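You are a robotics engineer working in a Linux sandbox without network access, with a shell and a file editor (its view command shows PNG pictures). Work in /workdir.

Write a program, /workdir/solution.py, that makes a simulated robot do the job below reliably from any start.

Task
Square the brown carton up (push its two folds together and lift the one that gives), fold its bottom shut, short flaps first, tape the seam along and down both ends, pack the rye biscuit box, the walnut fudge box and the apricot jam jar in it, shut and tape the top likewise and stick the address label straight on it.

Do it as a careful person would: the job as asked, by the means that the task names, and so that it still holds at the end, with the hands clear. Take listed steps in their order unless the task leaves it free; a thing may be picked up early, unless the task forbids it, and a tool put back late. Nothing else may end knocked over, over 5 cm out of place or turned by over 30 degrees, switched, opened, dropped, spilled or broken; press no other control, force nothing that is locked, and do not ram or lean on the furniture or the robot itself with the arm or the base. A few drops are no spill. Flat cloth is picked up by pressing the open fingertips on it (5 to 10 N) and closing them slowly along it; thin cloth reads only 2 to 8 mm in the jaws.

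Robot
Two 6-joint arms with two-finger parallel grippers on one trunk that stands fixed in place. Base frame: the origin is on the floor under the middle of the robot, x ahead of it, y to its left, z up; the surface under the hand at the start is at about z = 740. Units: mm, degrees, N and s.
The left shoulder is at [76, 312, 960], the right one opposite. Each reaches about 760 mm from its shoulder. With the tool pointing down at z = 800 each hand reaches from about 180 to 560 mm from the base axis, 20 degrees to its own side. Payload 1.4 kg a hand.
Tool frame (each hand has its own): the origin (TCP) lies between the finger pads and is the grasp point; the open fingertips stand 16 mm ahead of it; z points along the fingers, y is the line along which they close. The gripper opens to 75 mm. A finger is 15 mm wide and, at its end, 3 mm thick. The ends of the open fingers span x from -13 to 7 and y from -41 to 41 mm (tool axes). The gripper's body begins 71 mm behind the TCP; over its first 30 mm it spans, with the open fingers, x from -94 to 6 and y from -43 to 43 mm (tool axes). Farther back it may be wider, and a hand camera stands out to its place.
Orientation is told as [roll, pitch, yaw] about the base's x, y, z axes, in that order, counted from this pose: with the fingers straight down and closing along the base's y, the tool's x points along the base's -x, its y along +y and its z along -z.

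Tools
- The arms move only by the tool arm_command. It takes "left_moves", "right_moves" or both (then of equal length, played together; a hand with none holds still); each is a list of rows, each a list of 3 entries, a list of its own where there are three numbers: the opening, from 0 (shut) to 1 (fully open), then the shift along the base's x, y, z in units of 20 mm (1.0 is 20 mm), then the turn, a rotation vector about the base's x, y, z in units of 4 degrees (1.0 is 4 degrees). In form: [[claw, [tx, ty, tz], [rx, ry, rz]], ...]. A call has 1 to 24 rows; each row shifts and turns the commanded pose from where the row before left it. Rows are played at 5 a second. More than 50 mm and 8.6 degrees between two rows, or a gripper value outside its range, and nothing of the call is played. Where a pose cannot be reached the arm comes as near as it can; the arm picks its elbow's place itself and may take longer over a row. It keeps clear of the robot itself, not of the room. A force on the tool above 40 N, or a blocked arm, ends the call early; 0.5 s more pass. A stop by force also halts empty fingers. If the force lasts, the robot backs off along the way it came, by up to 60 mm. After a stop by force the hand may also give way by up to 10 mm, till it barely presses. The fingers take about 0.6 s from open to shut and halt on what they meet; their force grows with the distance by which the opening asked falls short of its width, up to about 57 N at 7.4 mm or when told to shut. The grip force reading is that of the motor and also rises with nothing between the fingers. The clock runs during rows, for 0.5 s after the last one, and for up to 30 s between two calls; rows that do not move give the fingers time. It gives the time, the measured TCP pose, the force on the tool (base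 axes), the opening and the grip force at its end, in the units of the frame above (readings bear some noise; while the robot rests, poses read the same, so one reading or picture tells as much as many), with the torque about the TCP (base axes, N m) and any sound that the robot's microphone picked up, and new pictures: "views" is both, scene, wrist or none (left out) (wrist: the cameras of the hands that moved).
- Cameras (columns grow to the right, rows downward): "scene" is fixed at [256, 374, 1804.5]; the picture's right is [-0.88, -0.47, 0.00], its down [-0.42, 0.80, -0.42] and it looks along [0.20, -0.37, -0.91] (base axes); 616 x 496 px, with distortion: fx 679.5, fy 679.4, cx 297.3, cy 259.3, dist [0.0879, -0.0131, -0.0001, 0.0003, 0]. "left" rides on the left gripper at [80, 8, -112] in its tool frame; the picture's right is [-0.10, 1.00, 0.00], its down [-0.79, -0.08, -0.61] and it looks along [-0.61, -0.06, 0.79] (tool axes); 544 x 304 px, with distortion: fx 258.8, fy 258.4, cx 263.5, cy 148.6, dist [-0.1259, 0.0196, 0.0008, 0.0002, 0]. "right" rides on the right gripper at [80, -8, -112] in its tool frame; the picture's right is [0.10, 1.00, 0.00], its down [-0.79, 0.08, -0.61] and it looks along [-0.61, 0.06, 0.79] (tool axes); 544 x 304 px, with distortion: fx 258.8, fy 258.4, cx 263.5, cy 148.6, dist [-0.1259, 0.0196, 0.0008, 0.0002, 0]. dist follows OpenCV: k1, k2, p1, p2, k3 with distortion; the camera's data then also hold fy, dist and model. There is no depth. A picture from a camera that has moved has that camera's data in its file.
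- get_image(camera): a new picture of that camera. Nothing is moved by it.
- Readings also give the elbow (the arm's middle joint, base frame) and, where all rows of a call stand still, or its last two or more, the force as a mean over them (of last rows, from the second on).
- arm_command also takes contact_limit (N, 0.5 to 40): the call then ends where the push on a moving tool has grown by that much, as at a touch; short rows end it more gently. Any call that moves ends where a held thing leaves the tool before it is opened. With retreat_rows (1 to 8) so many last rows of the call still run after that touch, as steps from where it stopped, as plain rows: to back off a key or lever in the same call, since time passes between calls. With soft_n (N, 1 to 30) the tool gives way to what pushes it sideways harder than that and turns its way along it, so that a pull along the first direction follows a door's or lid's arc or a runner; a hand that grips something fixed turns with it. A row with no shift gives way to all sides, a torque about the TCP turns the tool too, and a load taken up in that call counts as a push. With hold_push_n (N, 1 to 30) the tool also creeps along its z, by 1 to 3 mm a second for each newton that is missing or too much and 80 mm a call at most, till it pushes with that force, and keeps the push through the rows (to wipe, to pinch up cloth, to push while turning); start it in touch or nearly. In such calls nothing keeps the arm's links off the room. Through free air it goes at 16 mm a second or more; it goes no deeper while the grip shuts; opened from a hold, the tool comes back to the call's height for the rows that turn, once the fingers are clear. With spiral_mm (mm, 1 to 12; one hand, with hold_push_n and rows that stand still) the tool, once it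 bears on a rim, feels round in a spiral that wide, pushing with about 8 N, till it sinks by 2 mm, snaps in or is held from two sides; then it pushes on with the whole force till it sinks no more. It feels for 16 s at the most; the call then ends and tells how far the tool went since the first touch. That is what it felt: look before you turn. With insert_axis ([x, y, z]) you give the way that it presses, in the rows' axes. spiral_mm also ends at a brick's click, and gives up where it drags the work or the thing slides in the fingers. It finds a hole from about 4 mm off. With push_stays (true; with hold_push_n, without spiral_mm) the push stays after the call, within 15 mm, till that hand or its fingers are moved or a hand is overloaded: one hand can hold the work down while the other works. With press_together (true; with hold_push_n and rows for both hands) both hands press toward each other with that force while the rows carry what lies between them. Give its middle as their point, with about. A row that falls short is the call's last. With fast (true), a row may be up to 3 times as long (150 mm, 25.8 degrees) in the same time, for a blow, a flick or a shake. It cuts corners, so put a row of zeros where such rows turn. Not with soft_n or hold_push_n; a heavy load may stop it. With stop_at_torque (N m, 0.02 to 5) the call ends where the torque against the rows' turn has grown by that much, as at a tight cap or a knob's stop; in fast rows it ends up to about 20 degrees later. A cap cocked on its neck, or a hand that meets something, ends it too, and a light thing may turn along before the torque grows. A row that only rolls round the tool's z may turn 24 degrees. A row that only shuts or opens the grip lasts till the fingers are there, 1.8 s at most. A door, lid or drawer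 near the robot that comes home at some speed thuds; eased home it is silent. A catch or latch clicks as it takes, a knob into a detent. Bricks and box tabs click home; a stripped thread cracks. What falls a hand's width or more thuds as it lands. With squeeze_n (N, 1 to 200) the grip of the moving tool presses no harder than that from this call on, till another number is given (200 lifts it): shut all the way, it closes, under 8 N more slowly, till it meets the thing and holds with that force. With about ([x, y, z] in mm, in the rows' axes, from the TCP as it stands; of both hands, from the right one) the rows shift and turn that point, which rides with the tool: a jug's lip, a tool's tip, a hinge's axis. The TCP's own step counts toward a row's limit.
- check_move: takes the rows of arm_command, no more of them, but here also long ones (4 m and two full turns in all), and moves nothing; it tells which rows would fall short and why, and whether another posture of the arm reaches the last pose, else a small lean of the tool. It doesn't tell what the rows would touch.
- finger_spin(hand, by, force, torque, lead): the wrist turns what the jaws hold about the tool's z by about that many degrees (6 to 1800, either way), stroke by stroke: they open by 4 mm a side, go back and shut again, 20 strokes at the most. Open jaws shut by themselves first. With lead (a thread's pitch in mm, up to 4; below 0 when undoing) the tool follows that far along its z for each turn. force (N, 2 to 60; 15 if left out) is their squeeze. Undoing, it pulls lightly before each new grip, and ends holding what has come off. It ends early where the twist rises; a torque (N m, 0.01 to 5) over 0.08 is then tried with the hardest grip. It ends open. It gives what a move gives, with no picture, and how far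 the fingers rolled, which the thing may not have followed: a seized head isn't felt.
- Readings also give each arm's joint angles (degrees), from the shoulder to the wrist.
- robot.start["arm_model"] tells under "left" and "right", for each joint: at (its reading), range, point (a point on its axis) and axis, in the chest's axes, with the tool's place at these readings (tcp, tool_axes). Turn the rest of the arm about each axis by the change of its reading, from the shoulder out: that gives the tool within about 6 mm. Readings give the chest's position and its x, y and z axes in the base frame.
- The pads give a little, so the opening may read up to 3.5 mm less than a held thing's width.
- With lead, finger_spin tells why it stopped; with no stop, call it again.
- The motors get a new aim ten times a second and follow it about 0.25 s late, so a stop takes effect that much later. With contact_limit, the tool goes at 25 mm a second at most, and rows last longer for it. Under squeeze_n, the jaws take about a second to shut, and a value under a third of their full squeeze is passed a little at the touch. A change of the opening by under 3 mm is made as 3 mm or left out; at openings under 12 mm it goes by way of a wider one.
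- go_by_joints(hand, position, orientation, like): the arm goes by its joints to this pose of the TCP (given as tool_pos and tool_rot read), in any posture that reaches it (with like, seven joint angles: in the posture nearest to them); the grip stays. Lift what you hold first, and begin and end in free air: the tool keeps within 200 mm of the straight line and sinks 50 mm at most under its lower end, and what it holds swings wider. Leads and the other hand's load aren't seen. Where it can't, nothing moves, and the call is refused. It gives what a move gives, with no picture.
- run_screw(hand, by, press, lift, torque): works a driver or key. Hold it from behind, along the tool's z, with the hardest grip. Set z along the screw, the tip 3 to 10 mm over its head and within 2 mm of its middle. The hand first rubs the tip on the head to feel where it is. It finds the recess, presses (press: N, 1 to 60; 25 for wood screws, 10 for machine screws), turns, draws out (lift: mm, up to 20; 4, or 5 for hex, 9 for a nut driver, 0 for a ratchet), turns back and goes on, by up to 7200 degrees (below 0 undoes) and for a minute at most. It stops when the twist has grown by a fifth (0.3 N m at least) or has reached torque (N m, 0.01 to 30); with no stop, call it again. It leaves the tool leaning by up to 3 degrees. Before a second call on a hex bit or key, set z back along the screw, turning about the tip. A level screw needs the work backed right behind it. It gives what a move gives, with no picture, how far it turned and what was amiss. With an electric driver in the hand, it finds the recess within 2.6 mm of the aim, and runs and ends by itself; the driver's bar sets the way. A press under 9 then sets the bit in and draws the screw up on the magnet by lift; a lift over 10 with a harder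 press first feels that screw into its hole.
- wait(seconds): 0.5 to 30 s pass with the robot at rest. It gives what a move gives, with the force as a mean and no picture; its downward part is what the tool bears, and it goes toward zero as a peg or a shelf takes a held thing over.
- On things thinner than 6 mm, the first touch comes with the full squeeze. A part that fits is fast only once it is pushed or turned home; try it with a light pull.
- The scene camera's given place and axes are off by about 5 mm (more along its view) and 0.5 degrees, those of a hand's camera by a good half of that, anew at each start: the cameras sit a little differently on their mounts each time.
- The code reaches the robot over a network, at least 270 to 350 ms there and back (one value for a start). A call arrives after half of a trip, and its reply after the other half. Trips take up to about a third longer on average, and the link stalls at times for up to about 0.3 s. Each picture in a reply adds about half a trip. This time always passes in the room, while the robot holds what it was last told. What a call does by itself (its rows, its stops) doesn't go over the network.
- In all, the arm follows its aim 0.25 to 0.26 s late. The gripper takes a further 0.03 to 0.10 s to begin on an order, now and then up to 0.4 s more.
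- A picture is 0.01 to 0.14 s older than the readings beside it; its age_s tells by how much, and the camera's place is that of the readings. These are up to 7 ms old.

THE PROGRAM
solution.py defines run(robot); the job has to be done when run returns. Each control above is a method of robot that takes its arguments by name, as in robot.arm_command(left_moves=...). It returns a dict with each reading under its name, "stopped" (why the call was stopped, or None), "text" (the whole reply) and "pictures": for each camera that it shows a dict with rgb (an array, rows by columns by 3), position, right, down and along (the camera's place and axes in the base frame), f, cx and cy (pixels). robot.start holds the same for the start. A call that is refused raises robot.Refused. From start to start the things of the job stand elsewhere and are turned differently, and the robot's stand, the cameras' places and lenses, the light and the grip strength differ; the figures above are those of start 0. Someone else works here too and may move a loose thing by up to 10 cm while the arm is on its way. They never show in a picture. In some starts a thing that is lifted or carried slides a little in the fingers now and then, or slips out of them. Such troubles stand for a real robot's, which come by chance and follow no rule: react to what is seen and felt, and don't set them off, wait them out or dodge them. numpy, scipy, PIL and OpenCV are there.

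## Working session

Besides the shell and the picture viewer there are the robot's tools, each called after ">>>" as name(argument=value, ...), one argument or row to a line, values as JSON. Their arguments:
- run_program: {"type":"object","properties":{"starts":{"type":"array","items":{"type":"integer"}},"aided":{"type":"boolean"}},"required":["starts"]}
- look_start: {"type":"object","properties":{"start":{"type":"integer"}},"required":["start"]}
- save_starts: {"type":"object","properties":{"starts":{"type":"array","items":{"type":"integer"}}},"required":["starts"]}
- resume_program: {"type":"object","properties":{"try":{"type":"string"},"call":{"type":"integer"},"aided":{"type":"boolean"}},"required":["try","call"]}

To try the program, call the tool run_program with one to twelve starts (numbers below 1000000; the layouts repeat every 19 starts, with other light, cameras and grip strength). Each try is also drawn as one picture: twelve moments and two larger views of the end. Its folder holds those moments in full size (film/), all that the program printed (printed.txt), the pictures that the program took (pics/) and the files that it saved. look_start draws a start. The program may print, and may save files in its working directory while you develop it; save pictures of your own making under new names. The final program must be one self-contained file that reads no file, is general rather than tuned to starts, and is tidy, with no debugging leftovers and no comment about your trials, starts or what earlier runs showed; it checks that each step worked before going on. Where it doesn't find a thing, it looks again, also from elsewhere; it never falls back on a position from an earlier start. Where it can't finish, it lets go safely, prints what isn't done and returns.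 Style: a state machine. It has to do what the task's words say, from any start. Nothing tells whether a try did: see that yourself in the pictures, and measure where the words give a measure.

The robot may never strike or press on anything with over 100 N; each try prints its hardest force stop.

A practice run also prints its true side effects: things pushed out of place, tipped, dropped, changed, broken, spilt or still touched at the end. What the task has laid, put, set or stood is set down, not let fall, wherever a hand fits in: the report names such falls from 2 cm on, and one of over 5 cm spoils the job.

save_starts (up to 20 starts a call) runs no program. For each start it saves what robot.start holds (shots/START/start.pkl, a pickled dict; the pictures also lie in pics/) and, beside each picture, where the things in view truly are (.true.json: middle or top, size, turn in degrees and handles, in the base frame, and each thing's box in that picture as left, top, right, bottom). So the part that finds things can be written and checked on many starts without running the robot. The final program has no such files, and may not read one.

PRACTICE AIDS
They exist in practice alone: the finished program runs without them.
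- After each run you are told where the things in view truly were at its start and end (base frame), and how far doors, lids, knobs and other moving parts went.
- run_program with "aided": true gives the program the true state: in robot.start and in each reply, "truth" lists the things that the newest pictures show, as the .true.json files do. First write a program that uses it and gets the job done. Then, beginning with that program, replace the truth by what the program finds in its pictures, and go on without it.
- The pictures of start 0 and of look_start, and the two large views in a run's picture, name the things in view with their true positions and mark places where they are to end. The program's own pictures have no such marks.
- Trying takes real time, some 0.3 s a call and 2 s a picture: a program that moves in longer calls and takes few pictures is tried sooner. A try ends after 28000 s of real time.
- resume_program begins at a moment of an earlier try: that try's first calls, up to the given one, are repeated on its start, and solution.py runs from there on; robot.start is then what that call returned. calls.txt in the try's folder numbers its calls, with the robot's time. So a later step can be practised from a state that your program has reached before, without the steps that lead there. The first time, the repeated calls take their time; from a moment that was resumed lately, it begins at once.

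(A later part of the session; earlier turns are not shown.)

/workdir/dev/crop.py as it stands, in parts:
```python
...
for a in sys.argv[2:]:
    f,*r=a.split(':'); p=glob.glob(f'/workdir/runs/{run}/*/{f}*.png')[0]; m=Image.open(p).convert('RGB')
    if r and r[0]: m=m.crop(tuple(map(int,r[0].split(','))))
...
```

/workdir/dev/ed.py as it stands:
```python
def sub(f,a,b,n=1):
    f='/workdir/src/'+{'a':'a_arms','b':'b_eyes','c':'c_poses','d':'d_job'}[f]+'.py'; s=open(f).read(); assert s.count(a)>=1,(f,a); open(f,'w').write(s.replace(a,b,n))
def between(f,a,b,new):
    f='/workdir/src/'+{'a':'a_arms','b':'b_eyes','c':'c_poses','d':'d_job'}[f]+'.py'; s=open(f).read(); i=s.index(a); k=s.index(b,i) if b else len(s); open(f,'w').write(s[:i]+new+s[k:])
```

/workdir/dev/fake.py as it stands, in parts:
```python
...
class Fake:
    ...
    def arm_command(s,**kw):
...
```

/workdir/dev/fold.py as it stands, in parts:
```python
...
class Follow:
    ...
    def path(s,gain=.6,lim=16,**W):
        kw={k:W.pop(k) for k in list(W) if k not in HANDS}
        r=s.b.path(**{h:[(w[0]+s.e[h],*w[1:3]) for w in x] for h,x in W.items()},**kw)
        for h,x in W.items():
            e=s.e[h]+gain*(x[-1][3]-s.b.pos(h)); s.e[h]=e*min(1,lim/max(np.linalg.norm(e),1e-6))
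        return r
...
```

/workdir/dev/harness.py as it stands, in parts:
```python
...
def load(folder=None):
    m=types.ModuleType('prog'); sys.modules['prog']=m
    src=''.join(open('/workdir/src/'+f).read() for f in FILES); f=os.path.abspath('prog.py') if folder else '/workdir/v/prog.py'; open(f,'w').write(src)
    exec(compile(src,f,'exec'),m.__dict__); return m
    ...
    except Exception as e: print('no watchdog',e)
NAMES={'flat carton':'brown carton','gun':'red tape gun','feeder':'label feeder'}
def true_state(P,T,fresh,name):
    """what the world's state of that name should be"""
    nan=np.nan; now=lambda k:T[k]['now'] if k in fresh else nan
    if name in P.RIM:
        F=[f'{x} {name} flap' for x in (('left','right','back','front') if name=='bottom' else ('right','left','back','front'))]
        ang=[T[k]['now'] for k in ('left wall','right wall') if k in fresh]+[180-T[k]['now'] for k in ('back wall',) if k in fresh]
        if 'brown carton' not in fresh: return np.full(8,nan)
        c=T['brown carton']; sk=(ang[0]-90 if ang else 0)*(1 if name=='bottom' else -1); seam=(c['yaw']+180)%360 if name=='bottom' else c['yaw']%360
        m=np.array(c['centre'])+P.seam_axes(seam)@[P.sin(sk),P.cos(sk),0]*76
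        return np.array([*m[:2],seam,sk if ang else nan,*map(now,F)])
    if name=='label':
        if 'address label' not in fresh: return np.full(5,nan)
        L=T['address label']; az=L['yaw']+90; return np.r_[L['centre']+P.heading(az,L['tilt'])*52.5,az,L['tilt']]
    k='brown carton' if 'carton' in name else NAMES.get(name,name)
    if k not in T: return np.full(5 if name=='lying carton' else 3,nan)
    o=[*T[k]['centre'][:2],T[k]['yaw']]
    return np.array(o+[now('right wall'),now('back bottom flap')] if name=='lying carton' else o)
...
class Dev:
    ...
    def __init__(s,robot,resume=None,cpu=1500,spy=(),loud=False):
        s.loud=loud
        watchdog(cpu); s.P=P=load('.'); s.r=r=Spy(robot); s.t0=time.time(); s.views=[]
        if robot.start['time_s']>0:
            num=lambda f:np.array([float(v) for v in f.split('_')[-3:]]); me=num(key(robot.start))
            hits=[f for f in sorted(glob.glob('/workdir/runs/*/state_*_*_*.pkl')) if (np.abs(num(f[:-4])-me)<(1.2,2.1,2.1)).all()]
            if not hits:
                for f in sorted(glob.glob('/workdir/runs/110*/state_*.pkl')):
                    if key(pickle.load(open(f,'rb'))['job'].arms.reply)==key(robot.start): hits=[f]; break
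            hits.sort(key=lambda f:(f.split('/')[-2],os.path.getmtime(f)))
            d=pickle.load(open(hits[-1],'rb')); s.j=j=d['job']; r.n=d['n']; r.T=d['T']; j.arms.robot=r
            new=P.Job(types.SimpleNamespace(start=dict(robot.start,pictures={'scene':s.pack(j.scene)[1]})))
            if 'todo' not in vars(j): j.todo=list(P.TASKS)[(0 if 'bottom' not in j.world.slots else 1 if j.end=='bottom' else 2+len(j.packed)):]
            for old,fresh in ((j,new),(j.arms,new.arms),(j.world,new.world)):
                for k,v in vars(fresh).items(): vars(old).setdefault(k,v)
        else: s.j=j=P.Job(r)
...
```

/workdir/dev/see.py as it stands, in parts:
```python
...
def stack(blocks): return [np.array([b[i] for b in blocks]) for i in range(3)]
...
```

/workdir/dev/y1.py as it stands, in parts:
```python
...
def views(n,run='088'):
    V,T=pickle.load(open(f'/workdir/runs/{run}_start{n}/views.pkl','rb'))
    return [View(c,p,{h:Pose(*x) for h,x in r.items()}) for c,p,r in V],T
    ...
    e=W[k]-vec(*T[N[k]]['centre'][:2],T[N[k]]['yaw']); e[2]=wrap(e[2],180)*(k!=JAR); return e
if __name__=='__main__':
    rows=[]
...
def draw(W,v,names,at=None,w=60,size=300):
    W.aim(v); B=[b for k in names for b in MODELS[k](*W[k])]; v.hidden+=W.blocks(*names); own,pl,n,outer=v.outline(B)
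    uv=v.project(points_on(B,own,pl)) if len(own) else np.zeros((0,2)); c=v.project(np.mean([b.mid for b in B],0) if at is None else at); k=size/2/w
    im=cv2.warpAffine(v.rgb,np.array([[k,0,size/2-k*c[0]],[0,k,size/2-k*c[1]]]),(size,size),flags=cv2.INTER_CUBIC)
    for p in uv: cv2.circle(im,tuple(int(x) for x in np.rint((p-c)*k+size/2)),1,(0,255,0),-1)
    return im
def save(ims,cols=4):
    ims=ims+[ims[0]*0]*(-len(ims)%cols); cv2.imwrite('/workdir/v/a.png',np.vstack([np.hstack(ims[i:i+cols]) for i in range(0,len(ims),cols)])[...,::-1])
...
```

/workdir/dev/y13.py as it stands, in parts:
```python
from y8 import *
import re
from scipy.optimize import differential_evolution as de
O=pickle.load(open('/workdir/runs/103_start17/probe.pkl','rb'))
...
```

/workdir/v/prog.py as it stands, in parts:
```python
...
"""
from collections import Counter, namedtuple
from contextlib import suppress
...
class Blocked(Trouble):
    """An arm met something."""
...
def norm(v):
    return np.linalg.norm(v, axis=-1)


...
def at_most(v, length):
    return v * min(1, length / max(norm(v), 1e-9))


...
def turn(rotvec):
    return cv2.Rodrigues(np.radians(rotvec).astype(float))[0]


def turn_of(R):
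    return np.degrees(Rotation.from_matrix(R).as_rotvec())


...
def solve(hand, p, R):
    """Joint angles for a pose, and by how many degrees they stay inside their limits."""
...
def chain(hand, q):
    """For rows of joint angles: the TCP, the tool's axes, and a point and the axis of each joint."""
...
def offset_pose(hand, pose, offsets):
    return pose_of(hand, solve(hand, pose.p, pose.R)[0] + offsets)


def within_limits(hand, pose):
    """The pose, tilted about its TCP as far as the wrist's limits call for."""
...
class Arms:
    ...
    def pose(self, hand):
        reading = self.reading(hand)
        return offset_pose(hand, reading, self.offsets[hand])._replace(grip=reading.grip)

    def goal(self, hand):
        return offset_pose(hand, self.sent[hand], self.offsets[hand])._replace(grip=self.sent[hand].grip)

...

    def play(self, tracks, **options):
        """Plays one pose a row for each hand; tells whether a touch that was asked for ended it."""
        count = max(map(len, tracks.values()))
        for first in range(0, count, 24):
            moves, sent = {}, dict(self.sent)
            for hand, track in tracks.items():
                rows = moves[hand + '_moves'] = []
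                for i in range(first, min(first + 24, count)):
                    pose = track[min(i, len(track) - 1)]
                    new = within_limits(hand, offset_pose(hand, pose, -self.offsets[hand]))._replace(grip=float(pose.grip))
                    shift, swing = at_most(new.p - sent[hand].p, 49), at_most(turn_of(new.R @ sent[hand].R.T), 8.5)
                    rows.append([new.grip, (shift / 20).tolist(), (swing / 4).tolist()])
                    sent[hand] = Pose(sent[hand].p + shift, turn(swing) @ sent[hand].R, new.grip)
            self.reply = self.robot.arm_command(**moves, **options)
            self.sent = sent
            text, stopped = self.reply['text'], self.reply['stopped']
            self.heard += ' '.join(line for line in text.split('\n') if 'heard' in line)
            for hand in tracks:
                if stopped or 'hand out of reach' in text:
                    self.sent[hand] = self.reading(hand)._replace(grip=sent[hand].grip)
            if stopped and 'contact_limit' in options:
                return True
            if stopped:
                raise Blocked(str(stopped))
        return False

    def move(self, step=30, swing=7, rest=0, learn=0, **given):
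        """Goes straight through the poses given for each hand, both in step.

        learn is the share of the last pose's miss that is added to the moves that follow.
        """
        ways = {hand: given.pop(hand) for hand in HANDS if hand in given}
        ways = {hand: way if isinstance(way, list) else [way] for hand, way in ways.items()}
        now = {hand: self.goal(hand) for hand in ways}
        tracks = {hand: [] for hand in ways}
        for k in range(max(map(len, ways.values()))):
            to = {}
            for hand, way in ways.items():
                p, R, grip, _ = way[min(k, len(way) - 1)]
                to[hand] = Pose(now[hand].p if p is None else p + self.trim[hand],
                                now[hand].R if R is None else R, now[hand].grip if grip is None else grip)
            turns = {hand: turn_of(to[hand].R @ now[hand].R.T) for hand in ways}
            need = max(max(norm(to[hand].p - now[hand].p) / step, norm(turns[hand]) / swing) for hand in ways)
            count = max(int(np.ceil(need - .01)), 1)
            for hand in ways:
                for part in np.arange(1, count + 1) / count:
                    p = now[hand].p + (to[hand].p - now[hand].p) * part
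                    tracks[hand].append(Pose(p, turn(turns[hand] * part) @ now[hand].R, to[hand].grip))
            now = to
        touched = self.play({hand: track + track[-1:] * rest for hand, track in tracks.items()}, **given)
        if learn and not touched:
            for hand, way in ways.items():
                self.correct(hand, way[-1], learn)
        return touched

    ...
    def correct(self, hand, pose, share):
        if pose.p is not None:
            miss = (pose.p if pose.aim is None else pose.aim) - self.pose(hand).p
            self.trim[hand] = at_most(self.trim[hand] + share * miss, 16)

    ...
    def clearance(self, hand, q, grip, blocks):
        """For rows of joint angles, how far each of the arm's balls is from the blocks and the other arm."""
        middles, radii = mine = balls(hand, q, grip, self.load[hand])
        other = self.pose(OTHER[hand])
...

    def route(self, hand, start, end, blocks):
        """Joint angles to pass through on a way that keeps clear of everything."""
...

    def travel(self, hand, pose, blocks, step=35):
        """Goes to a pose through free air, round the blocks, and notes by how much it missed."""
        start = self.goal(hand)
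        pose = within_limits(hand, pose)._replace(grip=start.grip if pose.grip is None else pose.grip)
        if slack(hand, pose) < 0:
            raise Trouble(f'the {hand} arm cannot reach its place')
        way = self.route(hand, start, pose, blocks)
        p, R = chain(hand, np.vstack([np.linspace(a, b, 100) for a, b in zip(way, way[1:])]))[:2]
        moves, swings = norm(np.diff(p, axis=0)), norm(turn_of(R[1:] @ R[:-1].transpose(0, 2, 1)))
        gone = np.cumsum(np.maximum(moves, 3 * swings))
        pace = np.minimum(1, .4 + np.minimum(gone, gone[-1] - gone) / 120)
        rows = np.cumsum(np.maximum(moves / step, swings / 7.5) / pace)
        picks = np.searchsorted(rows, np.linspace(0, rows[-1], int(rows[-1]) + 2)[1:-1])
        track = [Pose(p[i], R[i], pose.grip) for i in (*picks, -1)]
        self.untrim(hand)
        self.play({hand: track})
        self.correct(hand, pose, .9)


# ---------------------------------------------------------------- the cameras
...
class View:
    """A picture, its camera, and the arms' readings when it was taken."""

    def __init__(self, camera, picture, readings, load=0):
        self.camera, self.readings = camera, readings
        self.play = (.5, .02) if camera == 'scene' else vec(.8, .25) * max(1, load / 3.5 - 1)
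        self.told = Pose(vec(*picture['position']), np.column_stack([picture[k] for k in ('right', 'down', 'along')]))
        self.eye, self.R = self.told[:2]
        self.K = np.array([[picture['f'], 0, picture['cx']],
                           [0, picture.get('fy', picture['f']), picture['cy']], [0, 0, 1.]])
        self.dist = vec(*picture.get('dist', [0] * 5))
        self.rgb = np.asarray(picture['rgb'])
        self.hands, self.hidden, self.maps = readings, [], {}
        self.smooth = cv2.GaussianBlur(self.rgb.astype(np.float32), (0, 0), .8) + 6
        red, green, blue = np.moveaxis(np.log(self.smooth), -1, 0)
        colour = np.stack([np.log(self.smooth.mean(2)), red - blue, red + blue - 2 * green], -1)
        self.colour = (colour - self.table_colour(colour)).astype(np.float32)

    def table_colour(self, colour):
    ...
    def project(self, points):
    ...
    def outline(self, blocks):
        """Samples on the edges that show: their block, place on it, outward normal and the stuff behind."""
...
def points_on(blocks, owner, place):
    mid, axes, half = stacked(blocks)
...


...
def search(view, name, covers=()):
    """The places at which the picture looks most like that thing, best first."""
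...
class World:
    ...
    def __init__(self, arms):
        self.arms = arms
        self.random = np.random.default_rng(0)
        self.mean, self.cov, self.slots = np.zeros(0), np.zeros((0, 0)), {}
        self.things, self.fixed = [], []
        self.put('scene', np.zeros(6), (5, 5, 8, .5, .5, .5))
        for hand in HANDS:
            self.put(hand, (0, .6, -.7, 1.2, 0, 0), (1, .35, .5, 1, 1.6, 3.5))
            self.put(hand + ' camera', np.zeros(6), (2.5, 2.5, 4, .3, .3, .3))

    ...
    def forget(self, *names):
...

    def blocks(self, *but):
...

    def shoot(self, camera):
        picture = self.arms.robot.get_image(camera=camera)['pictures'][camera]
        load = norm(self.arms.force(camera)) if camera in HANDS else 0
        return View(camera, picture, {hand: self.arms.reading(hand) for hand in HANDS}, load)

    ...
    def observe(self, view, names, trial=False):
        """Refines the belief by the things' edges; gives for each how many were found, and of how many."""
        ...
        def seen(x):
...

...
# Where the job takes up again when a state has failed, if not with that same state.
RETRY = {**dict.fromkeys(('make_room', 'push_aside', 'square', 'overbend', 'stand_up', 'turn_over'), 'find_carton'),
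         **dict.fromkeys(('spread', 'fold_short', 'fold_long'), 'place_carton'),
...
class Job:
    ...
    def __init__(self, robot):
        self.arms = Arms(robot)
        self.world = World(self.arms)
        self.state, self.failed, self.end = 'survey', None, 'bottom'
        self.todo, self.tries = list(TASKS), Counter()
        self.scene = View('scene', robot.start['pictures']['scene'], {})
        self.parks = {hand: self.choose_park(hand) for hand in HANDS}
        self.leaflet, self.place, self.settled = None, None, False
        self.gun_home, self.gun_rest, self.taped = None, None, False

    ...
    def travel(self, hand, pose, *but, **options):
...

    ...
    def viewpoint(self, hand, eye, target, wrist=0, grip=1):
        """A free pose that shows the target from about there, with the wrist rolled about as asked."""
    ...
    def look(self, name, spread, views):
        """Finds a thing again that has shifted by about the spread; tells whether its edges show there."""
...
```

```bash
cd /workdir; grep -E "look bott|fold_|turn_gun" runs/129_start47/log.txt | cut -c1-170 | sed -n '1,75p'; cat > dev/vw.py <<'E'
from y1 import *
import glob
def entries(run):
    """looks of a run with the job as it was at the start of that state"""
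    f=f'/workdir/runs/{run}/'; S=sorted((int(os.path.basename(p).split('_')[1]),os.path.getmtime(p),p) for p in glob.glob(f+'state_*.pkl'))
    for e in pickle.load(open(f+'views.pkl','rb')):
        c=[p for n,_,p in S if n<e[0]] or [S[0][2]]
        yield e,c[-1]
def job(p): return pickle.load(open(p,'rb'))['job']
def mk(e): return [View(c,p,{h:Pose(*x) for h,x in r.items()}) for c,p,r in e[-1]]
if __name__=='__main__':
    ims=[]
    for a in sys.argv[1:]:
        run,ns=a.split(':'); ns=[int(x) for x in ns.split(',')]; done=set()
        for e,p in entries(run):
            if e[0] in ns and e[0] not in done:
                done.add(e[0]); W=job(p).world
                for v in mk(e):
                    if e[1]=='share': W.aim(v); im=v.rgb.copy(); uv=v.project(e[3].reshape(-1,3))
                    else:
                        W.put(e[1],e[4],1); W.aim(v); B=MODELS[e[1]](*e[4]); v.hidden+=[b for b in W.blocks(e[1],*(CARTONS if e[1] in CARTONS else ()))]; own,pl,n,outer=v.outline(B); uv=v.project(points_on(B,own,pl)) if len(own) else []
                        im=v.rgb.copy()
                        if v.camera=='scene': ims.append(cv2.copyMakeBorder(draw(W,v,[e[1]],w=110,size=304),0,0,120,120,0)); continue
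                    for q in uv: cv2.circle(im,tuple(int(x) for x in np.rint(q)),1,(0,255,0),-1)
                    ims.append(im)
    save(ims,2 if len(ims)<5 else 3)
E
cd dev; timeout 100 python vw.py 129_start47:207,262 129_start38:180,324
```

```text
 [141] look bottom ok true(417,-2,152,-16,0,0,2,1) err(8,-5,-2,1,-2,1,11,-3) s137/296 r59/192 l85/215
 [153] look bottom ok true(430,14,148,-14,0,-1,0,1) err(5,-9,-1,0,-3,1,1,0) s149/333 r88/193 l109/247
154 turn_gun t416 |r (-130,-158,27) e(0,0,0) F(2,-3,12) g74 
162 turn_gun t430 |r (-174,-255,0) e(-2,-11,-2) F(1,2,1) g75 
165 turn_gun t435 |r (-149,-356,-82) e(-1,-14,-3) F(-3,2,0) g53 
166 turn_gun t437 |r (-149,-345,-114) e(-1,-14,-4) F(1,0,1) g53 
169 turn_gun t440 |r (-148,-343,-152) e(0,-14,-2) F(0,0,2) g53 
170 turn_gun t442 |r (-147,-343,-153) e(0,-14,-2) F(0,0,2) g53 
171 turn_gun t444 |r (-148,-342,-153) e(0,-13,-2) F(2,-1,2) g22 
172 turn_gun t447 |r (-191,-390,-138) e(2,-16,-5) F(3,0,-4) g22 
173 turn_gun t449 |r (-194,-387,-151) e(0,-14,-3) F(2,-2,0) g22 
174 turn_gun t451 |r (-194,-386,-151) e(0,-14,-3) F(0,0,0) g53 
175 turn_gun t453 |r (-194,-386,-74) e(0,-14,-4) F(0,0,-1) g53 
181 fold_shor t473 |r (-45,-152,100) e(-1,-13,-4) F(2,-1,-1) g75 
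183 fold_shor t478 |l (131,126,84) e(1,2,-3) F(1,-3,0) g75 
 [185] look bottom ok true(419,25,150,-6,0,1,-3,-10) err(5,-7,-2,0,-2,1,2,-1) s187/444 r99/188 l98/235
186 fold_shor t485 |l (147,8,47) e(2,3,-6) F(-2,0,2) g0 
187 fold_shor t489 |r (-92,-23,63) e(-1,-13,-6) F(0,-1,-1) g75 
188 fold_shor t490 |l (124,2,52) e(3,2,-6) F(2,0,0) g0 |r (-70,-8,67) e(-1,-13,-7) F(1,-2,-2) g75 
189 fold_shor t492 |l (106,1,51) e(7,3,-11) F(5,1,0) g0 |r (-57,-8,71) e(-16,-11,-4) F(-2,-3,-1) g75 
190 fold_shor t494 |l (80,1,56) e(8,4,-11) F(6,0,-1) g0 |r (-63,-6,69) e(-16,-10,-6) F(-6,3,1) g75 
191 fold_shor t496 |l (58,-2,42) e(2,2,-4) F(6,-1,2) g0 |r (-66,-7,70) e(-12,-12,-5) F(-1,-3,-2) g75 
192 fold_shor t498 |l (47,-3,19) e(-11,6,17) F(19,1,28) g0 |r (-73,-8,70) e(-6,-14,-6) F(-3,2,1) g75 
193 fold_shor t503 |l (137,-3,-27) e(2,0,-3) F(0,0,2) g0 
194 fold_shor t504 |r (-96,-22,77) e(-1,-12,-3) F(1,0,-1) g75 
195 fold_shor t506 |l (126,-1,-25) e(3,2,-3) F(3,0,0) g0 |r (-90,-11,73) e(-3,-12,-4) F(-4,4,1) g38 
196 fold_shor t508 |l (119,-3,-22) e(6,2,-12) F(6,1,0) g0 |r (-68,-7,75) e(-18,-7,-1) F(-5,0,2) g38 
197 fold_shor t510 |l (120,-2,-23) e(5,3,-11) F(2,0,1) g0 |r (-52,-2,68) e(-16,-4,2) F(-3,0,3) g38 
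198 fold_shor t512 |l (121,-2,-23) e(3,3,-7) F(3,0,0) g0 |r (-35,-6,50) e(-8,-2,4) F(-1,0,5) g38 
199 fold_shor t514 |l (117,4,-9) e(1,3,-4) F(1,-1,-3) g0 |r (-30,-26,13) e(0,-6,1) F(-2,5,4) g38 
200 fold_shor t517 |l (84,11,44) e(2,2,-3) F(3,1,-1) g0 |r (-28,-35,8) e(1,-5,-1) F(-1,4,3) g38 
201 fold_shor t520 |l (69,1,2) e(-12,0,12) F(1,0,4) g0 
202 fold_shor t522 |r (-8,-34,21) e(-2,-10,-3) F(-3,5,2) g75 
203 fold_shor t524 |r (0,-37,7) e(-5,-4,-1) F(-1,6,3) g75 
204 fold_shor t527 |l (69,8,46) e(0,3,-4) F(-3,-1,0) g0 
205 fold_long t530 |l (135,88,74) e(0,2,-1) F(1,-1,0) g46 
 [207] look bottom NO true(403,5,145,2,98,97,-3,-11) err(22,12,3,-8,-3,-2,2,-1) s59/208 l0/115 s94/207 s90/203 l0/122
 [219] look bottom ok true(395,-8,146,0,60,60,-3,-11) err(4,-7,-2,0,29,30,1,-1) s182/356 r95/196 l98/195
 [231] look bottom ok true(428,13,148,-1,60,60,0,-10) err(5,-9,-3,1,29,26,1,0) s215/401 r76/166 l106/251
236 fold_shor t596 |r (-45,-151,101) e(-1,-12,-3) F(3,-2,-2) g74 
238 fold_shor t602 |l (135,124,79) e(0,2,-4) F(1,0,1) g75 
 [240] look bottom ok true(429,12,147,-2,60,60,-4,-11) err(4,-9,-2,1,29,23,0,0) s212/395 r77/162 l129/270
241 fold_shor t609 |l (145,5,51) e(0,1,-2) F(-2,0,0) g0 
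242 fold_shor t613 |r (-91,-20,68) e(0,-12,-2) F(0,0,0) g74 
243 fold_shor t614 |l (124,6,50) e(2,3,-5) F(3,0,0) g0 |r (-70,-8,66) e(0,-12,-5) F(-3,3,1) g74 
244 fold_shor t616 |l (103,2,55) e(2,3,-4) F(1,0,0) g0 |r (-45,-11,69) e(-3,-12,-3) F(2,-3,-3) g74 
245 fold_shor t618 |l (75,1,61) e(0,1,-2) F(2,0,-1) g0 |r (-53,-9,67) e(0,-13,-6) F(-1,4,1) g74 
246 fold_shor t620 |l (62,3,36) e(0,2,-2) F(3,0,-1) g0 |r (-63,-11,68) e(1,-14,-6) F(2,-2,-2) g74 
247 fold_shor t622 |l (51,-4,2) e(-9,2,5) F(1,0,3) g0 |r (-77,-8,69) e(0,-13,-5) F(-1,2,1) g74 
248 fold_shor t627 |l (136,1,-28) e(1,4,-4) F(1,0,1) g0 
249 fold_shor t628 |r (-96,-20,74) e(-1,-12,-5) F(1,-1,-1) g74 
250 fold_shor t630 |l (126,-2,-27) e(2,3,-5) F(2,0,1) g0 |r (-88,-13,73) e(-1,-14,-6) F(-3,4,1) g37 
251 fold_shor t632 |l (116,-4,-11) e(2,2,-3) F(1,0,-1) g0 |r (-54,-12,74) e(-3,-12,-3) F(3,-4,-1) g37 
252 fold_shor t634 |l (118,-4,-16) e(1,3,-3) F(0,0,2) g0 |r (-43,-10,66) e(-2,-11,-1) F(1,-3,0) g37 
253 fold_shor t636 |l (120,-3,-21) e(0,3,-2) F(-1,0,0) g0 |r (-35,-16,47) e(-1,-10,-1) F(1,-2,0) g37 
254 fold_shor t638 |l (119,3,-12) e(1,3,-3) F(-1,1,-2) g0 |r (-38,-28,15) e(1,-6,1) F(2,-2,2) g37 
255 fold_shor t641 |l (83,14,47) e(1,3,0) F(2,0,-1) g0 |r (-33,-40,8) e(-1,-5,0) F(2,-2,0) g37 
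256 fold_shor t644 |l (69,6,-1) e(-14,3,11) F(1,0,3) g0 
257 fold_shor t646 |r (-9,-38,21) e(-3,-10,-3) F(-2,3,2) g75 
258 fold_shor t648 |r (0,-40,7) e(-6,-7,-1) F(-3,4,3) g74 
259 fold_shor t651 |l (69,11,45) e(0,3,-3) F(-2,0,-2) g0 
260 fold_long t653 |l (142,87,70) e(1,2,-3) F(-1,2,1) g46 
 [262] look bottom NO true(419,5,146,1,99,98,-4,-11) err(14,-1,-1,-2,-4,-2,0,0) s119/257 l1/168 s116/257 s116/256 l0/168
```

View /workdir/v/a.png

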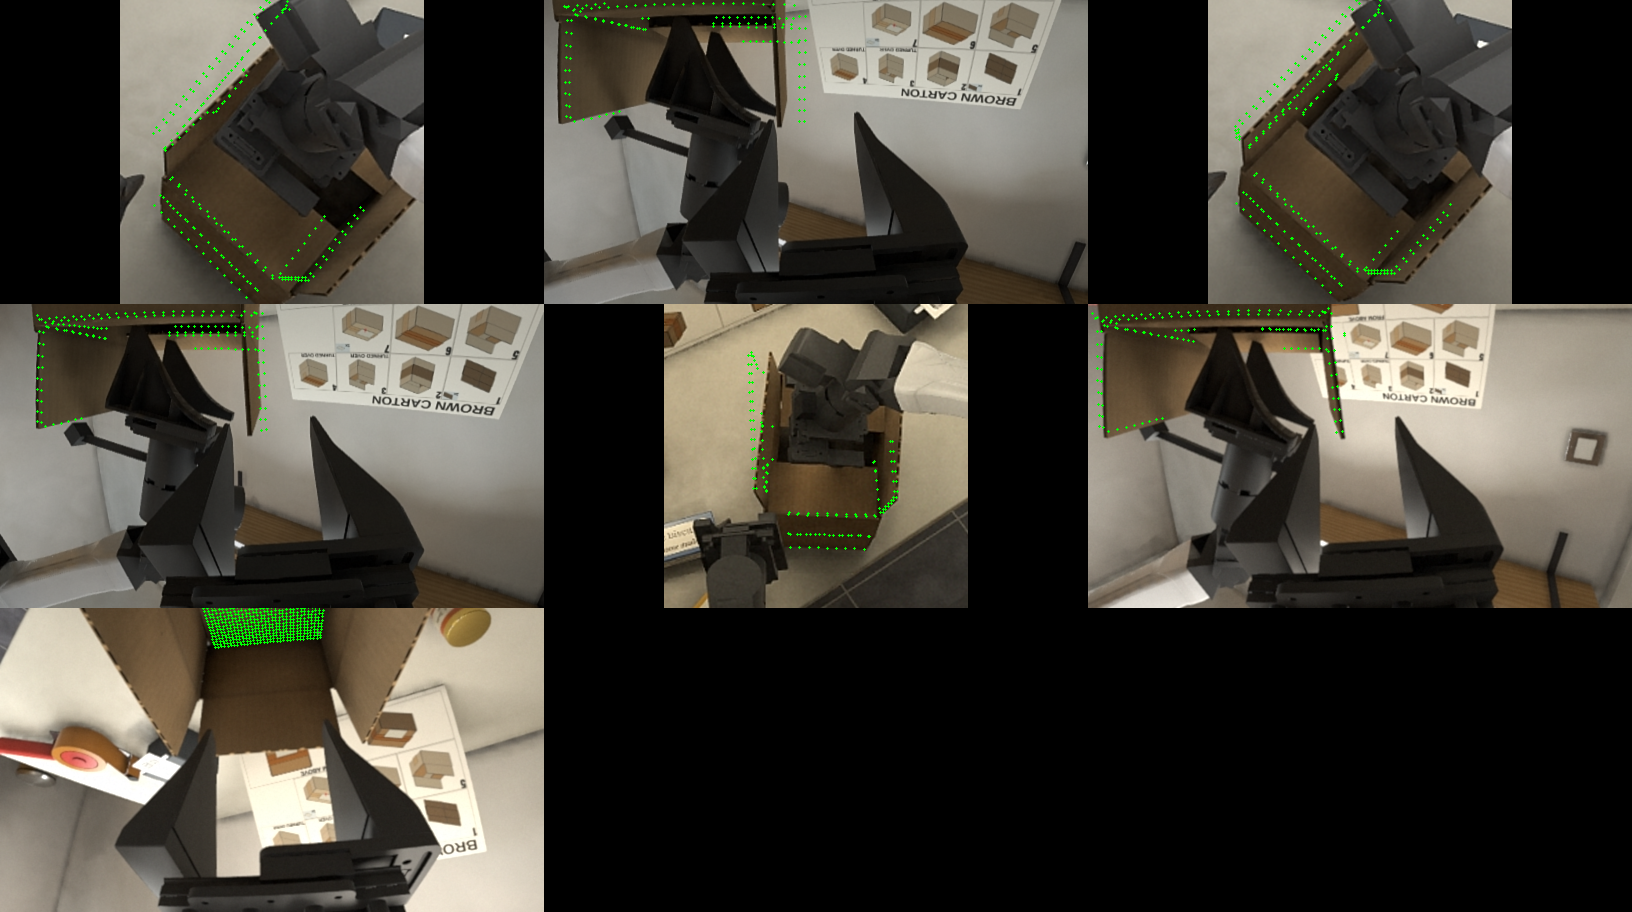

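```bash
cd /workdir; grep -n "\[15[3-6]\]\|turn_gun" runs/129_start47/printed.txt | cut -c1-300; sed -n '152,158p' runs/129_start47/calls.txt | cut -c1-400; cat > dev/t1.py <<'E'
from vw import *
for run,ns in (('129_start47',(207,262)),('129_start38',(180,))):
  for e,p in entries(run):
    if e[0] in ns:
        W=job(p).world
        for v in mk(e):
            if v.camera=='left':
                red, green, blue = np.moveaxis(np.log(v.smooth), -1, 0); col=np.stack([np.log(v.smooth.mean(2)), red - blue, red + blue - 2 * green], -1)
                np.set_printoptions(precision=2); print(run,e[0],v.table_colour(col),[v.colour[y,x] for x,y in ((45,70),(90,60),(225,20),(450,150))], v.rgb[70,45])
for e,p in entries('129_start47'):
    if e[0]==153:
        j=job([f for f in glob.glob('/workdir/runs/129_start47/state_153_*')][0]); A=j.arms; W=j.world
        middle = vec(*W['gun'][:2], TABLE + 30); pose=j.viewpoint('right',middle+(-30,20,290),middle)
        way=A.route('right',A.goal('right'),pose,W.blocks()); print(way); print(chain('right',way)[0]); print(A.pose('left').p, j.leaflet)
E
cd dev; timeout 100 python t1.py
```

```text
16:135 place_carton; 148 place_carton; 153 turn_gun;    [154] ['stopped in row 13 (right hand): the force on the tool passed its limit at 48 N (the readin']
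17:turn_gun: stopped in row 13 (right hand): the force on the tool passed its limit at 48 N (the readings are from after the stop); the commanded pose is now the measured one
19:155 recover; 161 turn_gun; 175 spread; 180 fold_short; 204 fold_long;  [207] look bottom NO true(403,5,145,2,98,97,-3,-11) err(22,12,3,-8,-3,-2,2,-1) s59/208 l0/115 s94/207 s90/203 l0/122
152 411.4 s get_image
153 411.9 s get_image
154 416.2 s arm_command
155 416.6 s get_image
156 418.2 s arm_command
157 419.9 s arm_command
158 421.5 s arm_command
129_start47 207 [ 3.96  0.51 -0.14] [array([ 0.19, -0.06,  0.01], dtype=float32), array([ 0.27, -0.04,  0.  ], dtype=float32), array([-1.97, -0.22,  0.2 ], dtype=float32), array([ 1.12, -0.46,  0.1 ], dtype=float32)] [72 60 43]
129_start47 262 [ 3.95  0.55 -0.15] [array([ 0.26, -0.1 ,  0.01], dtype=float32), array([-0.08, -0.07,  0.02], dtype=float32), array([-1.31,  0.13,  0.03], dtype=float32), array([ 1.17, -0.5 ,  0.11], dtype=float32)] [75 63 45]
129_start38 180 [ 5.08  0.15 -0.04] [array([-0.82,  0.42, -0.09], dtype=float32), array([-0.72,  0.44, -0.07], dtype=float32), array([-0.74,  0.37, -0.05], dtype=float32), array([ 0.12, -0.02,  0.01], dtype=float32)] [83 65 44]
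[[  7.6   27.52  71.28  79.4   42.93  -2.07]
 [  8.21  33.62  71.36  85.    69.79  -8.53]
 [ 16.4   39.78  72.55  77.82 115.99 -47.8 ]]
[[ 396.15 -133.39 1026.22]
 [ 384.49 -201.34  953.21]
 [ 446.06 -292.87  924.59]]
[ 393.61  183.39 1005.75] [680. 156. -96.]
```

```bash
cd /workdir; grep -E "^(149|15[0-9]|16[0-2]) " runs/129_start47/log.txt | cut -c1-170; cat > dev/t1.py <<'E'
from vw import *
j=job([f for f in glob.glob('/workdir/runs/129_start47/state_153_*')][0]); A=j.arms; W=j.world
middle = vec(*W['gun'][:2], TABLE + 30); pose=j.viewpoint('right',middle+(-30,20,290),middle)
T=[]; A.play=lambda tr,**k:T.extend(tr['right']); j.travel('right',pose); k=j.rim()
for t in T:
    q=solve('right',t.p,t.R)[0]; c=A.clearance('right',q[None],1,W.blocks())[0]; print((t.p-k.middle)@k.axes,t.p,q,round(c.min()),c.argmin())
np.set_printoptions(precision=2)
for run in ('129_start47','129_start38','129_start44','129_start41'):
  o={}
  for e,p in entries(run):
    for v in mk(e):
        red, green, blue = np.moveaxis(np.log(v.smooth), -1, 0); col=np.stack([np.log(v.smooth.mean(2)), red - blue, red + blue - 2 * green], -1)
        o.setdefault(v.camera,{})[e[0]]=v.table_colour(col)
  for c,d in o.items(): a=np.array(list(d.values())); print(run,c,len(a),*[np.percentile(a[:,i],(0,15,50,85,100)) for i in range(3)])
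E
cd dev; timeout 200 python t1.py
```

```text
149 place_car t406 |r (-42,-102,120) e(2,37,15) F(0,0,-1) g75 
151 place_car t411 |l (131,125,84) e(1,1,-3) F(-1,3,0) g75 
154 turn_gun t416 |r (-130,-158,27) e(0,0,0) F(2,-3,12) g74 
156 recover t418 |l (133,129,81) e(1,2,-3) F(1,-2,0) g75 
157 recover t420 |l (154,165,95) e(0,1,-5) F(1,-1,-2) g75 
158 recover t422 |l (154,165,109) e(0,1,-6) F(1,-2,-1) g75 
159 recover t423 |r (-130,-159,28) e(0,0,0) F(1,-3,10) g74 
160 recover t425 |r (-123,-170,69) e(0,-12,-4) F(1,-3,-2) g75 
161 recover t427 |r (-118,-178,128) e(0,-14,-5) F(-3,2,2) g75 
162 turn_gun t430 |r (-174,-255,0) e(-2,-11,-2) F(1,2,1) g75 
[ -46.3 -142.7   94.2] [ 395.6 -139.6 1016.2] [ 7.7 28.2 71.3 80.  45.9 -2.8] 42 48
[ -50.3 -150.9   81.1] [ 394.4 -148.7 1003.1] [ 7.8 29.1 71.3 80.9 50.  -3.8] 42 48
[ -55.5 -162.5   65.9] [ 392.4 -161.2  987.9] [ 7.9 30.3 71.3 81.9 55.1 -5. ] 42 4
[ -61.8 -177.9   49.5] [ 389.3 -177.6  971.5] [ 8.  31.7 71.3 83.2 61.4 -6.5] 40 8
[ -69.  -195.9   34.4] [ 385.5 -196.6  956.4] [ 8.2 33.3 71.4 84.7 68.2 -8.1] 38 14
[ -77.4 -206.3   23.6] [ 386.8 -209.9  945.6] [  8.9  34.1  71.5  84.4  73.5 -11.7] 38 14
[ -87.4 -214.1   14.8] [ 390.9 -221.9  936.8] [  9.8  34.8  71.6  83.6  78.7 -16.1] 39 14
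[ -98.1 -221.3    7.7] [ 396.  -233.8  929.7] [ 10.7  35.5  71.7  82.8  83.8 -20.4] 42 48
[-109.5 -227.8    2.4] [ 402.  -245.4  924.4] [ 11.6  36.2  71.9  82.   88.9 -24.8] 42 48
[-121.4 -233.3   -1.1] [ 408.9 -256.5  920.9] [ 12.5  36.9  72.   81.2  94.1 -29.2] 42 48
[-133.5 -237.7   -2.8] [ 416.6 -266.8  919.2] [ 13.4  37.5  72.1  80.4  99.2 -33.5] 42 48
[-144.5 -240.7   -2.9] [ 424.3 -275.4  919.1] [ 14.2  38.2  72.2  79.7 103.9 -37.5] 42 48
[-153.3 -242.4   -2.1] [ 430.7 -281.6  919.9] [ 14.9  38.7  72.3  79.1 107.6 -40.7] 42 48
[-160.8 -243.2   -0.7] [ 436.5 -286.4  921.3] [ 15.5  39.1  72.4  78.6 110.9 -43.4] 42 48
[-167.2 -243.5    0.9] [ 441.7 -290.1  922.9] [ 16.   39.5  72.5  78.2 113.7 -45.8] 42 48
[-172.3 -243.4    2.6] [ 446.1 -292.9  924.6] [ 16.4  39.8  72.6  77.8 116.  -47.8] 42 48
129_start47 scene 17 [4.92 4.93 4.96 5.   5.05] [0.12 0.13 0.13 0.13 0.13] [-0.06 -0.06 -0.06 -0.06 -0.06]
129_start47 left 13 [3.95 4.42 4.82 4.98 4.99] [0.08 0.09 0.1  0.52 0.55] [-0.15 -0.14 -0.07 -0.07 -0.07]
129_start47 right 15 [4.64 4.69 4.75 4.88 4.97] [0.12 0.13 0.14 0.15 0.16] [-0.09 -0.08 -0.08 -0.08 -0.07]
129_start38 scene 24 [4.95 5.   5.02 5.09 5.1 ] [0.29 0.29 0.3  0.3  0.3 ] [-0.13 -0.13 -0.12 -0.12 -0.12]
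129_start38 left 21 [5.01 5.15 5.24 5.31 5.4 ] [0.14 0.17 0.18 0.18 0.19] [-0.07 -0.07 -0.07 -0.06 -0.04]
129_start38 right 14 [3.89 4.62 4.75 4.83 4.85] [0.13 0.14 0.17 0.19 0.19] [-0.05 -0.05 -0.05 -0.04 -0.03]
129_start44 scene 21 [4.72 4.73 4.75 4.76 5.42] [0.07 0.18 0.18 0.2  0.2 ] [-0.08 -0.08 -0.07 -0.06 -0.03]
129_start44 left 16 [4.32 4.86 4.93 4.97 5.03] [0.14 0.14 0.16 0.16 0.62] [-0.17 -0.09 -0.09 -0.09 -0.09]
129_start44 right 21 [4.63 4.67 4.72 4.8  4.89] [0.18 0.2  0.2  0.2  0.21] [-0.08 -0.08 -0.08 -0.07 -0.07]
129_start41 scene 1 [4.87 4.87 4.87 4.87 4.87] [0.19 0.19 0.19 0.19 0.19] [-0.07 -0.07 -0.07 -0.07 -0.07]
129_start41 left 1 [4.87 4.87 4.87 4.87 4.87] [0.08 0.08 0.08 0.08 0.08] [-0.06 -0.06 -0.06 -0.06 -0.06]
129_start41 right 1 [4.77 4.77 4.77 4.77 4.77] [0.15 0.15 0.15 0.15 0.15] [-0.06 -0.06 -0.06 -0.06 -0.06]
```

```bash
cd /workdir; grep -h -o "\['[^]]*reach[^]]*\]" runs/1[012]*/printed.txt | sed 's/[0-9]\+/N/g' | sort | uniq -c | sort -rn | head -20; grep -rh "out of reach" runs/0*/printed.txt | cut -c1-420 | awk 'length>200' | head -4; cat > dev/t1.py <<'E'
from vw import *
for f in sorted(glob.glob('/workdir/runs/129_start*/state_*')):
    t=job(f).arms.reply['text']
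    if 'reach' in t or 'stopped' in t: print(f.split('/')[-2:],[l for l in t.split('\n') if not l.startswith(('left_','right_','chest','time_s'))][:3])
E
cd dev; timeout 200 python t1.py | cut -c1-520 | head -8
```

```text
      7 ['left hand out of reach, approached as far as the arm can: row N (row N: the arm would meet']
      6 ['right hand out of reach, approached as far as the arm can: row N (row N: the arm would mee']
      6 ['right hand out of reach, approached as far as the arm can: row N (row N: the arm would m']
  [50] note ["right hand out of reach, approached as far as the arm can: row 4 (row 4: the arm would meet the robot's body; short by 5.0 mm and 0.0 degrees)", 'the right forearm leant on something, up to 6 N']
  [62] note ['right hand out of reach, approached as far as the arm can: row 5 (row 5: the arm would meet the other arm; short by 25.0 mm and 2.0 degrees)', 'the left upper arm leant on something, up to 9 N']
['129_start38', 'state_84_227.1_197_-54.pkl'] ["right joints allow a turn about the tool's z of: [170.0, -70.0]", 'stopped in row 8 (right hand): the held thing left the tool; the commanded pose is now the measured one']
['129_start39', 'state_111_298.8_314_-56.pkl'] ["left joints allow a turn about the tool's z of: [100.0, -150.0]", "right joints allow a turn about the tool's z of: [80.0, -160.0]", 'stops so far: 1, the hardest at 48 N']
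['129_start39', 'state_130_344.3_312_-52.pkl'] ["left joints allow a turn about the tool's z of: [100.0, -150.0]", "right joints allow a turn about the tool's z of: [80.0, -160.0]", 'stops so far: 2, the hardest at 48 N']
['129_start40', 'state_119_312.4_393_32.pkl'] ["right joints allow a turn about the tool's z of: [160.0, -80.0]", 'stopped in row 13 (right hand): the held thing left the tool; the commanded pose is now the measured one']
['129_start40', 'state_139_359.1_394_38.pkl'] ["right joints allow a turn about the tool's z of: [150.0, -80.0]", 'stopped in row 8 (right hand): the held thing left the tool; the commanded pose is now the measured one']
['129_start40', 'state_83_220.6_274_35.pkl'] ["right joints allow a turn about the tool's z of: [150.0, -90.0]", 'stopped in row 6 (right hand): the held thing left the tool; the commanded pose is now the measured one']
['129_start40', 'state_99_261.6_392_33.pkl'] ["right joints allow a turn about the tool's z of: [150.0, -90.0]", 'stopped in row 6 (right hand): the held thing left the tool; the commanded pose is now the measured one']
['129_start42', 'state_123_317.1_101_66.pkl'] ["right joints allow a turn about the tool's z of: [130.0, -110.0]", 'stopped in row 7 (right hand): the held thing left the tool; the commanded pose is now the measured one']
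```

```bash
cd /workdir/dev; cat > e.py <<'E'
from ed import *
sub('a',"from collections import Counter","import re\nfrom collections import Counter")
between('a',"    def play(self, tracks","    def move(self",'''    def rows(self, hand, poses):
        """The rows that take the hand through the poses; the last one is noted as sent."""
        rows = []
        for pose in poses:
            old, new = self.sent[hand], within_limits(hand, offset_pose(hand, pose, -self.offsets[hand]))
            shift, swing = at_most(new.p - old.p, 49), at_most(turn_of(new.R @ old.R.T), 8.5)
            rows.append([float(pose.grip), (shift / 20).tolist(), (swing / 4).tolist()])
            self.sent[hand] = Pose(old.p + shift, turn(swing) @ old.R, float(pose.grip))
        return rows

    def play(self, tracks, **options):
        """Plays one pose a row for each hand; tells whether a touch that was asked for ended it."""
        first, count = 0, max(map(len, tracks.values()))
        while first < count:
            part = range(first, min(first + 24, count))
            moves = {hand + '_moves': self.rows(hand, [track[min(i, len(track) - 1)] for i in part])
                     for hand, track in tracks.items()}
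            self.reply = self.robot.arm_command(**moves, **options)
            text, stopped = self.reply['text'], str(self.reply['stopped'] or '')
            self.heard += ' '.join(line for line in text.split('\\n') if 'heard' in line)
            short = [float(length) for length in re.findall(r'short by ([\\d.]+) mm', text)]
            if stopped or short:
                for hand in tracks:
                    self.sent[hand] = self.reading(hand)._replace(grip=self.sent[hand].grip)
            if 'left the tool' in stopped and not any(self.load[hand] for hand in tracks):
                first += max(int(re.search(r'\\d+', stopped)[0]) - 1, 1)
            elif stopped and 'contact_limit' in options:
                return True
            elif stopped:
                raise Blocked(stopped)
            else:
                first += 24
        return False

''')
sub('a','''        start = self.goal(hand)
        pose = within_limits''','''        self.catch_up(hand)
        start = self.goal(hand)
        pose = within_limits''')
sub('a','''        self.play({hand: track})
        self.correct(hand, pose, .9)''','''        self.play({hand: track})
        if norm(self.pose(hand).p - pose.p) > 25:
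            raise Blocked(f'the {hand} hand did not get to its place')
        self.correct(hand, pose, .9)''')
sub('a','''    def travel(self, hand, pose, blocks, step=35):''','''    def catch_up(self, hand):
        """After a stop the robot's aim may not be the one that was sent; a free hand shows where it is."""
        reading, sent = self.reading(hand), self.sent[hand]
        sag = Z * (7 if self.load[hand] else 3)
        if norm(reading.p + sag - sent.p) > 9 or norm(turn_of(reading.R @ sent.R.T)) > 5:
            self.sent[hand] = Pose(reading.p + sag, reading.R, sent.grip)

    def travel(self, hand, pose, blocks, step=35):''')
sub('b','''    """A picture, its camera, and the arms' readings when it was taken."""

    def __init__(self, camera, picture, readings, load=0):''','''    """A picture, its camera, and the arms' readings when it was taken.

    tints collects the table's colour in that camera's pictures.
    """

    def __init__(self, camera, picture, readings, tints, load=0):''')
sub('b','''        self.colour = (colour - self.table_colour(colour)).astype(np.float32)
''','''        tints.append(self.table_colour(colour))
        usual = np.median(tints, 0)
        self.colour = (colour - usual - X * np.clip(tints[-1][0] - usual[0], -.25, .25)).astype(np.float32)
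''')
sub('b',"        self.things, self.fixed = [], []\n","        self.things, self.fixed = [], []\n        self.tints = {camera: [] for camera in ('scene', *HANDS)}\n")
sub('b',"for hand in HANDS}, load)","for hand in HANDS}, self.tints[camera], load)")
sub('d',"robot.start['pictures']['scene'], {})","robot.start['pictures']['scene'], {}, [])")
E
python e.py; sed -i "s/def mk(e): return \[View(c,p,{h:Pose(\*x) for h,x in r.items()}) for c,p,r in e\[-1\]\]/TI={}\ndef mk(e,run=None): return [View(c,p,{h:Pose(*x) for h,x in r.items()},TI.setdefault((run,c),[])) for c,p,r in e[-1]]/; s/for v in mk(e):/for v in mk(e,run):/" vw.py
cat > bench.py <<'E'
from vw import *
import multiprocessing as mp, re
def cases(run):
    E=[(e,p) for e,p in entries(run) if e[1]!='share']
    for e,p in E: mk(e,run)
    errs=[(e[4]-e[5])[:2] for e,p in E if e[1] in CARTONS and not np.isnan(e[5][0])]; cm=np.median(errs,0)
    return [(e,p,cm) for e,p in E if not np.isnan(e[5][0])]
def one(run):
    out=[]; seen=set()
    for e,p,cm in cases(run):
        n,name,spread,before,after,t,_=e
        if name not in WHAT or (n,name) in seen or not os.path.exists(p): continue
        seen.add((n,name)); j=job(p); W=j.world
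        if j.state in('recover','find_carton'): continue
        if not hasattr(W,'tints'): W.tints={}
        W.forget(*CARTONS); V=mk(e,run); W.put(name,before,1); t0=time.process_time(); S=[]
        ok=j.look(name,spread,V); dt=time.process_time()-t0
        S=[v.camera[0]+'%d/%d'%W.observe(v,[name],trial=True)[name] for v in V]
        d=W[name]-t; d[:2]-=cm; d0=after-t; d0[:2]-=cm; b=before-t; b[:2]-=cm
        out.append((run,n,name,ok,d,d0,b,S,dt))
    return out
WHAT=('bottom','top','lying carton','flat carton')
if __name__=='__main__':
    runs=[os.path.basename(f) for a in sys.argv[1:] for f in sorted(glob.glob('/workdir/runs/'+a+'*')) if os.path.exists(f+'/views.pkl') and glob.glob(f+'/state_*')]
    R=sum(mp.Pool(2).map(one,runs,1),[]); pickle.dump(R,open('/workdir/v/bench.pkl','wb'))
    bad=lambda d:np.nanmax(np.abs(d[:4])/(7,7,4,7)[:len(d[:4])])>1
    for run,n,name,ok,d,d0,b,S,dt in R:
        if not ok or bad(d): print(run[:3],run[9:],n,name[:6],ok,'new',I(d[:4]),'old',I(d0[:4]),'prior',I(b[:4]),*S)
    print(len(R),'bad',sum(bad(r[4]) for r in R),'oldbad',sum(bad(r[5]) for r in R),'no',sum(not r[3] for r in R),'cpu',np.mean([r[8] for r in R]))
E
time timeout 500 python bench.py 129_
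```

```text
129 38 66 lying  True new (-1,1,0,8) old (0,-1,1,1) prior (1,3,0,10) s121/205 l34/82 r5/95
129 38 110 bottom False new (37,56,4,3) old (37,56,4,3) prior (37,56,4,3) s31/206 r31/204 l20/270
129 38 180 bottom True new (9,11,9,-7) old (9,11,9,-7) prior (18,17,9,-7) s38/143 l60/158
129 39 94 flat c False new (29,9,-1) old (29,9,-1) prior (29,9,-1) s74/196 l23/108 r16/171
129 40 65 lying  True new (-2,0,0,8) old (-1,-1,0,3) prior (-2,2,1,11) s131/208 l26/93 r0/75
129 40 226 bottom False new (67,-55,-8,11) old (67,-55,-8,11) prior (67,-55,-8,11) s8/155 l7/141
129 42 106 lying  True new (4,12,-2,-7) old (2,3,-2,0) prior (4,11,-6,-9) s126/216 l2/43 r0/97
129 47 207 bottom True new (5,9,3,-5) old (17,21,3,-8) prior (17,21,3,-8) s62/204 l56/146
129 50 76 lying  False new (-6,1,0,11) old (-2,1,0,0) prior (-6,1,0,11) s36/112 l12/87 r4/73
95 bad 9 oldbad 7 no 4 cpu 0.3278277694947368
real	0m33.945s
user	1m3.046s
sys	0m0.796s
```

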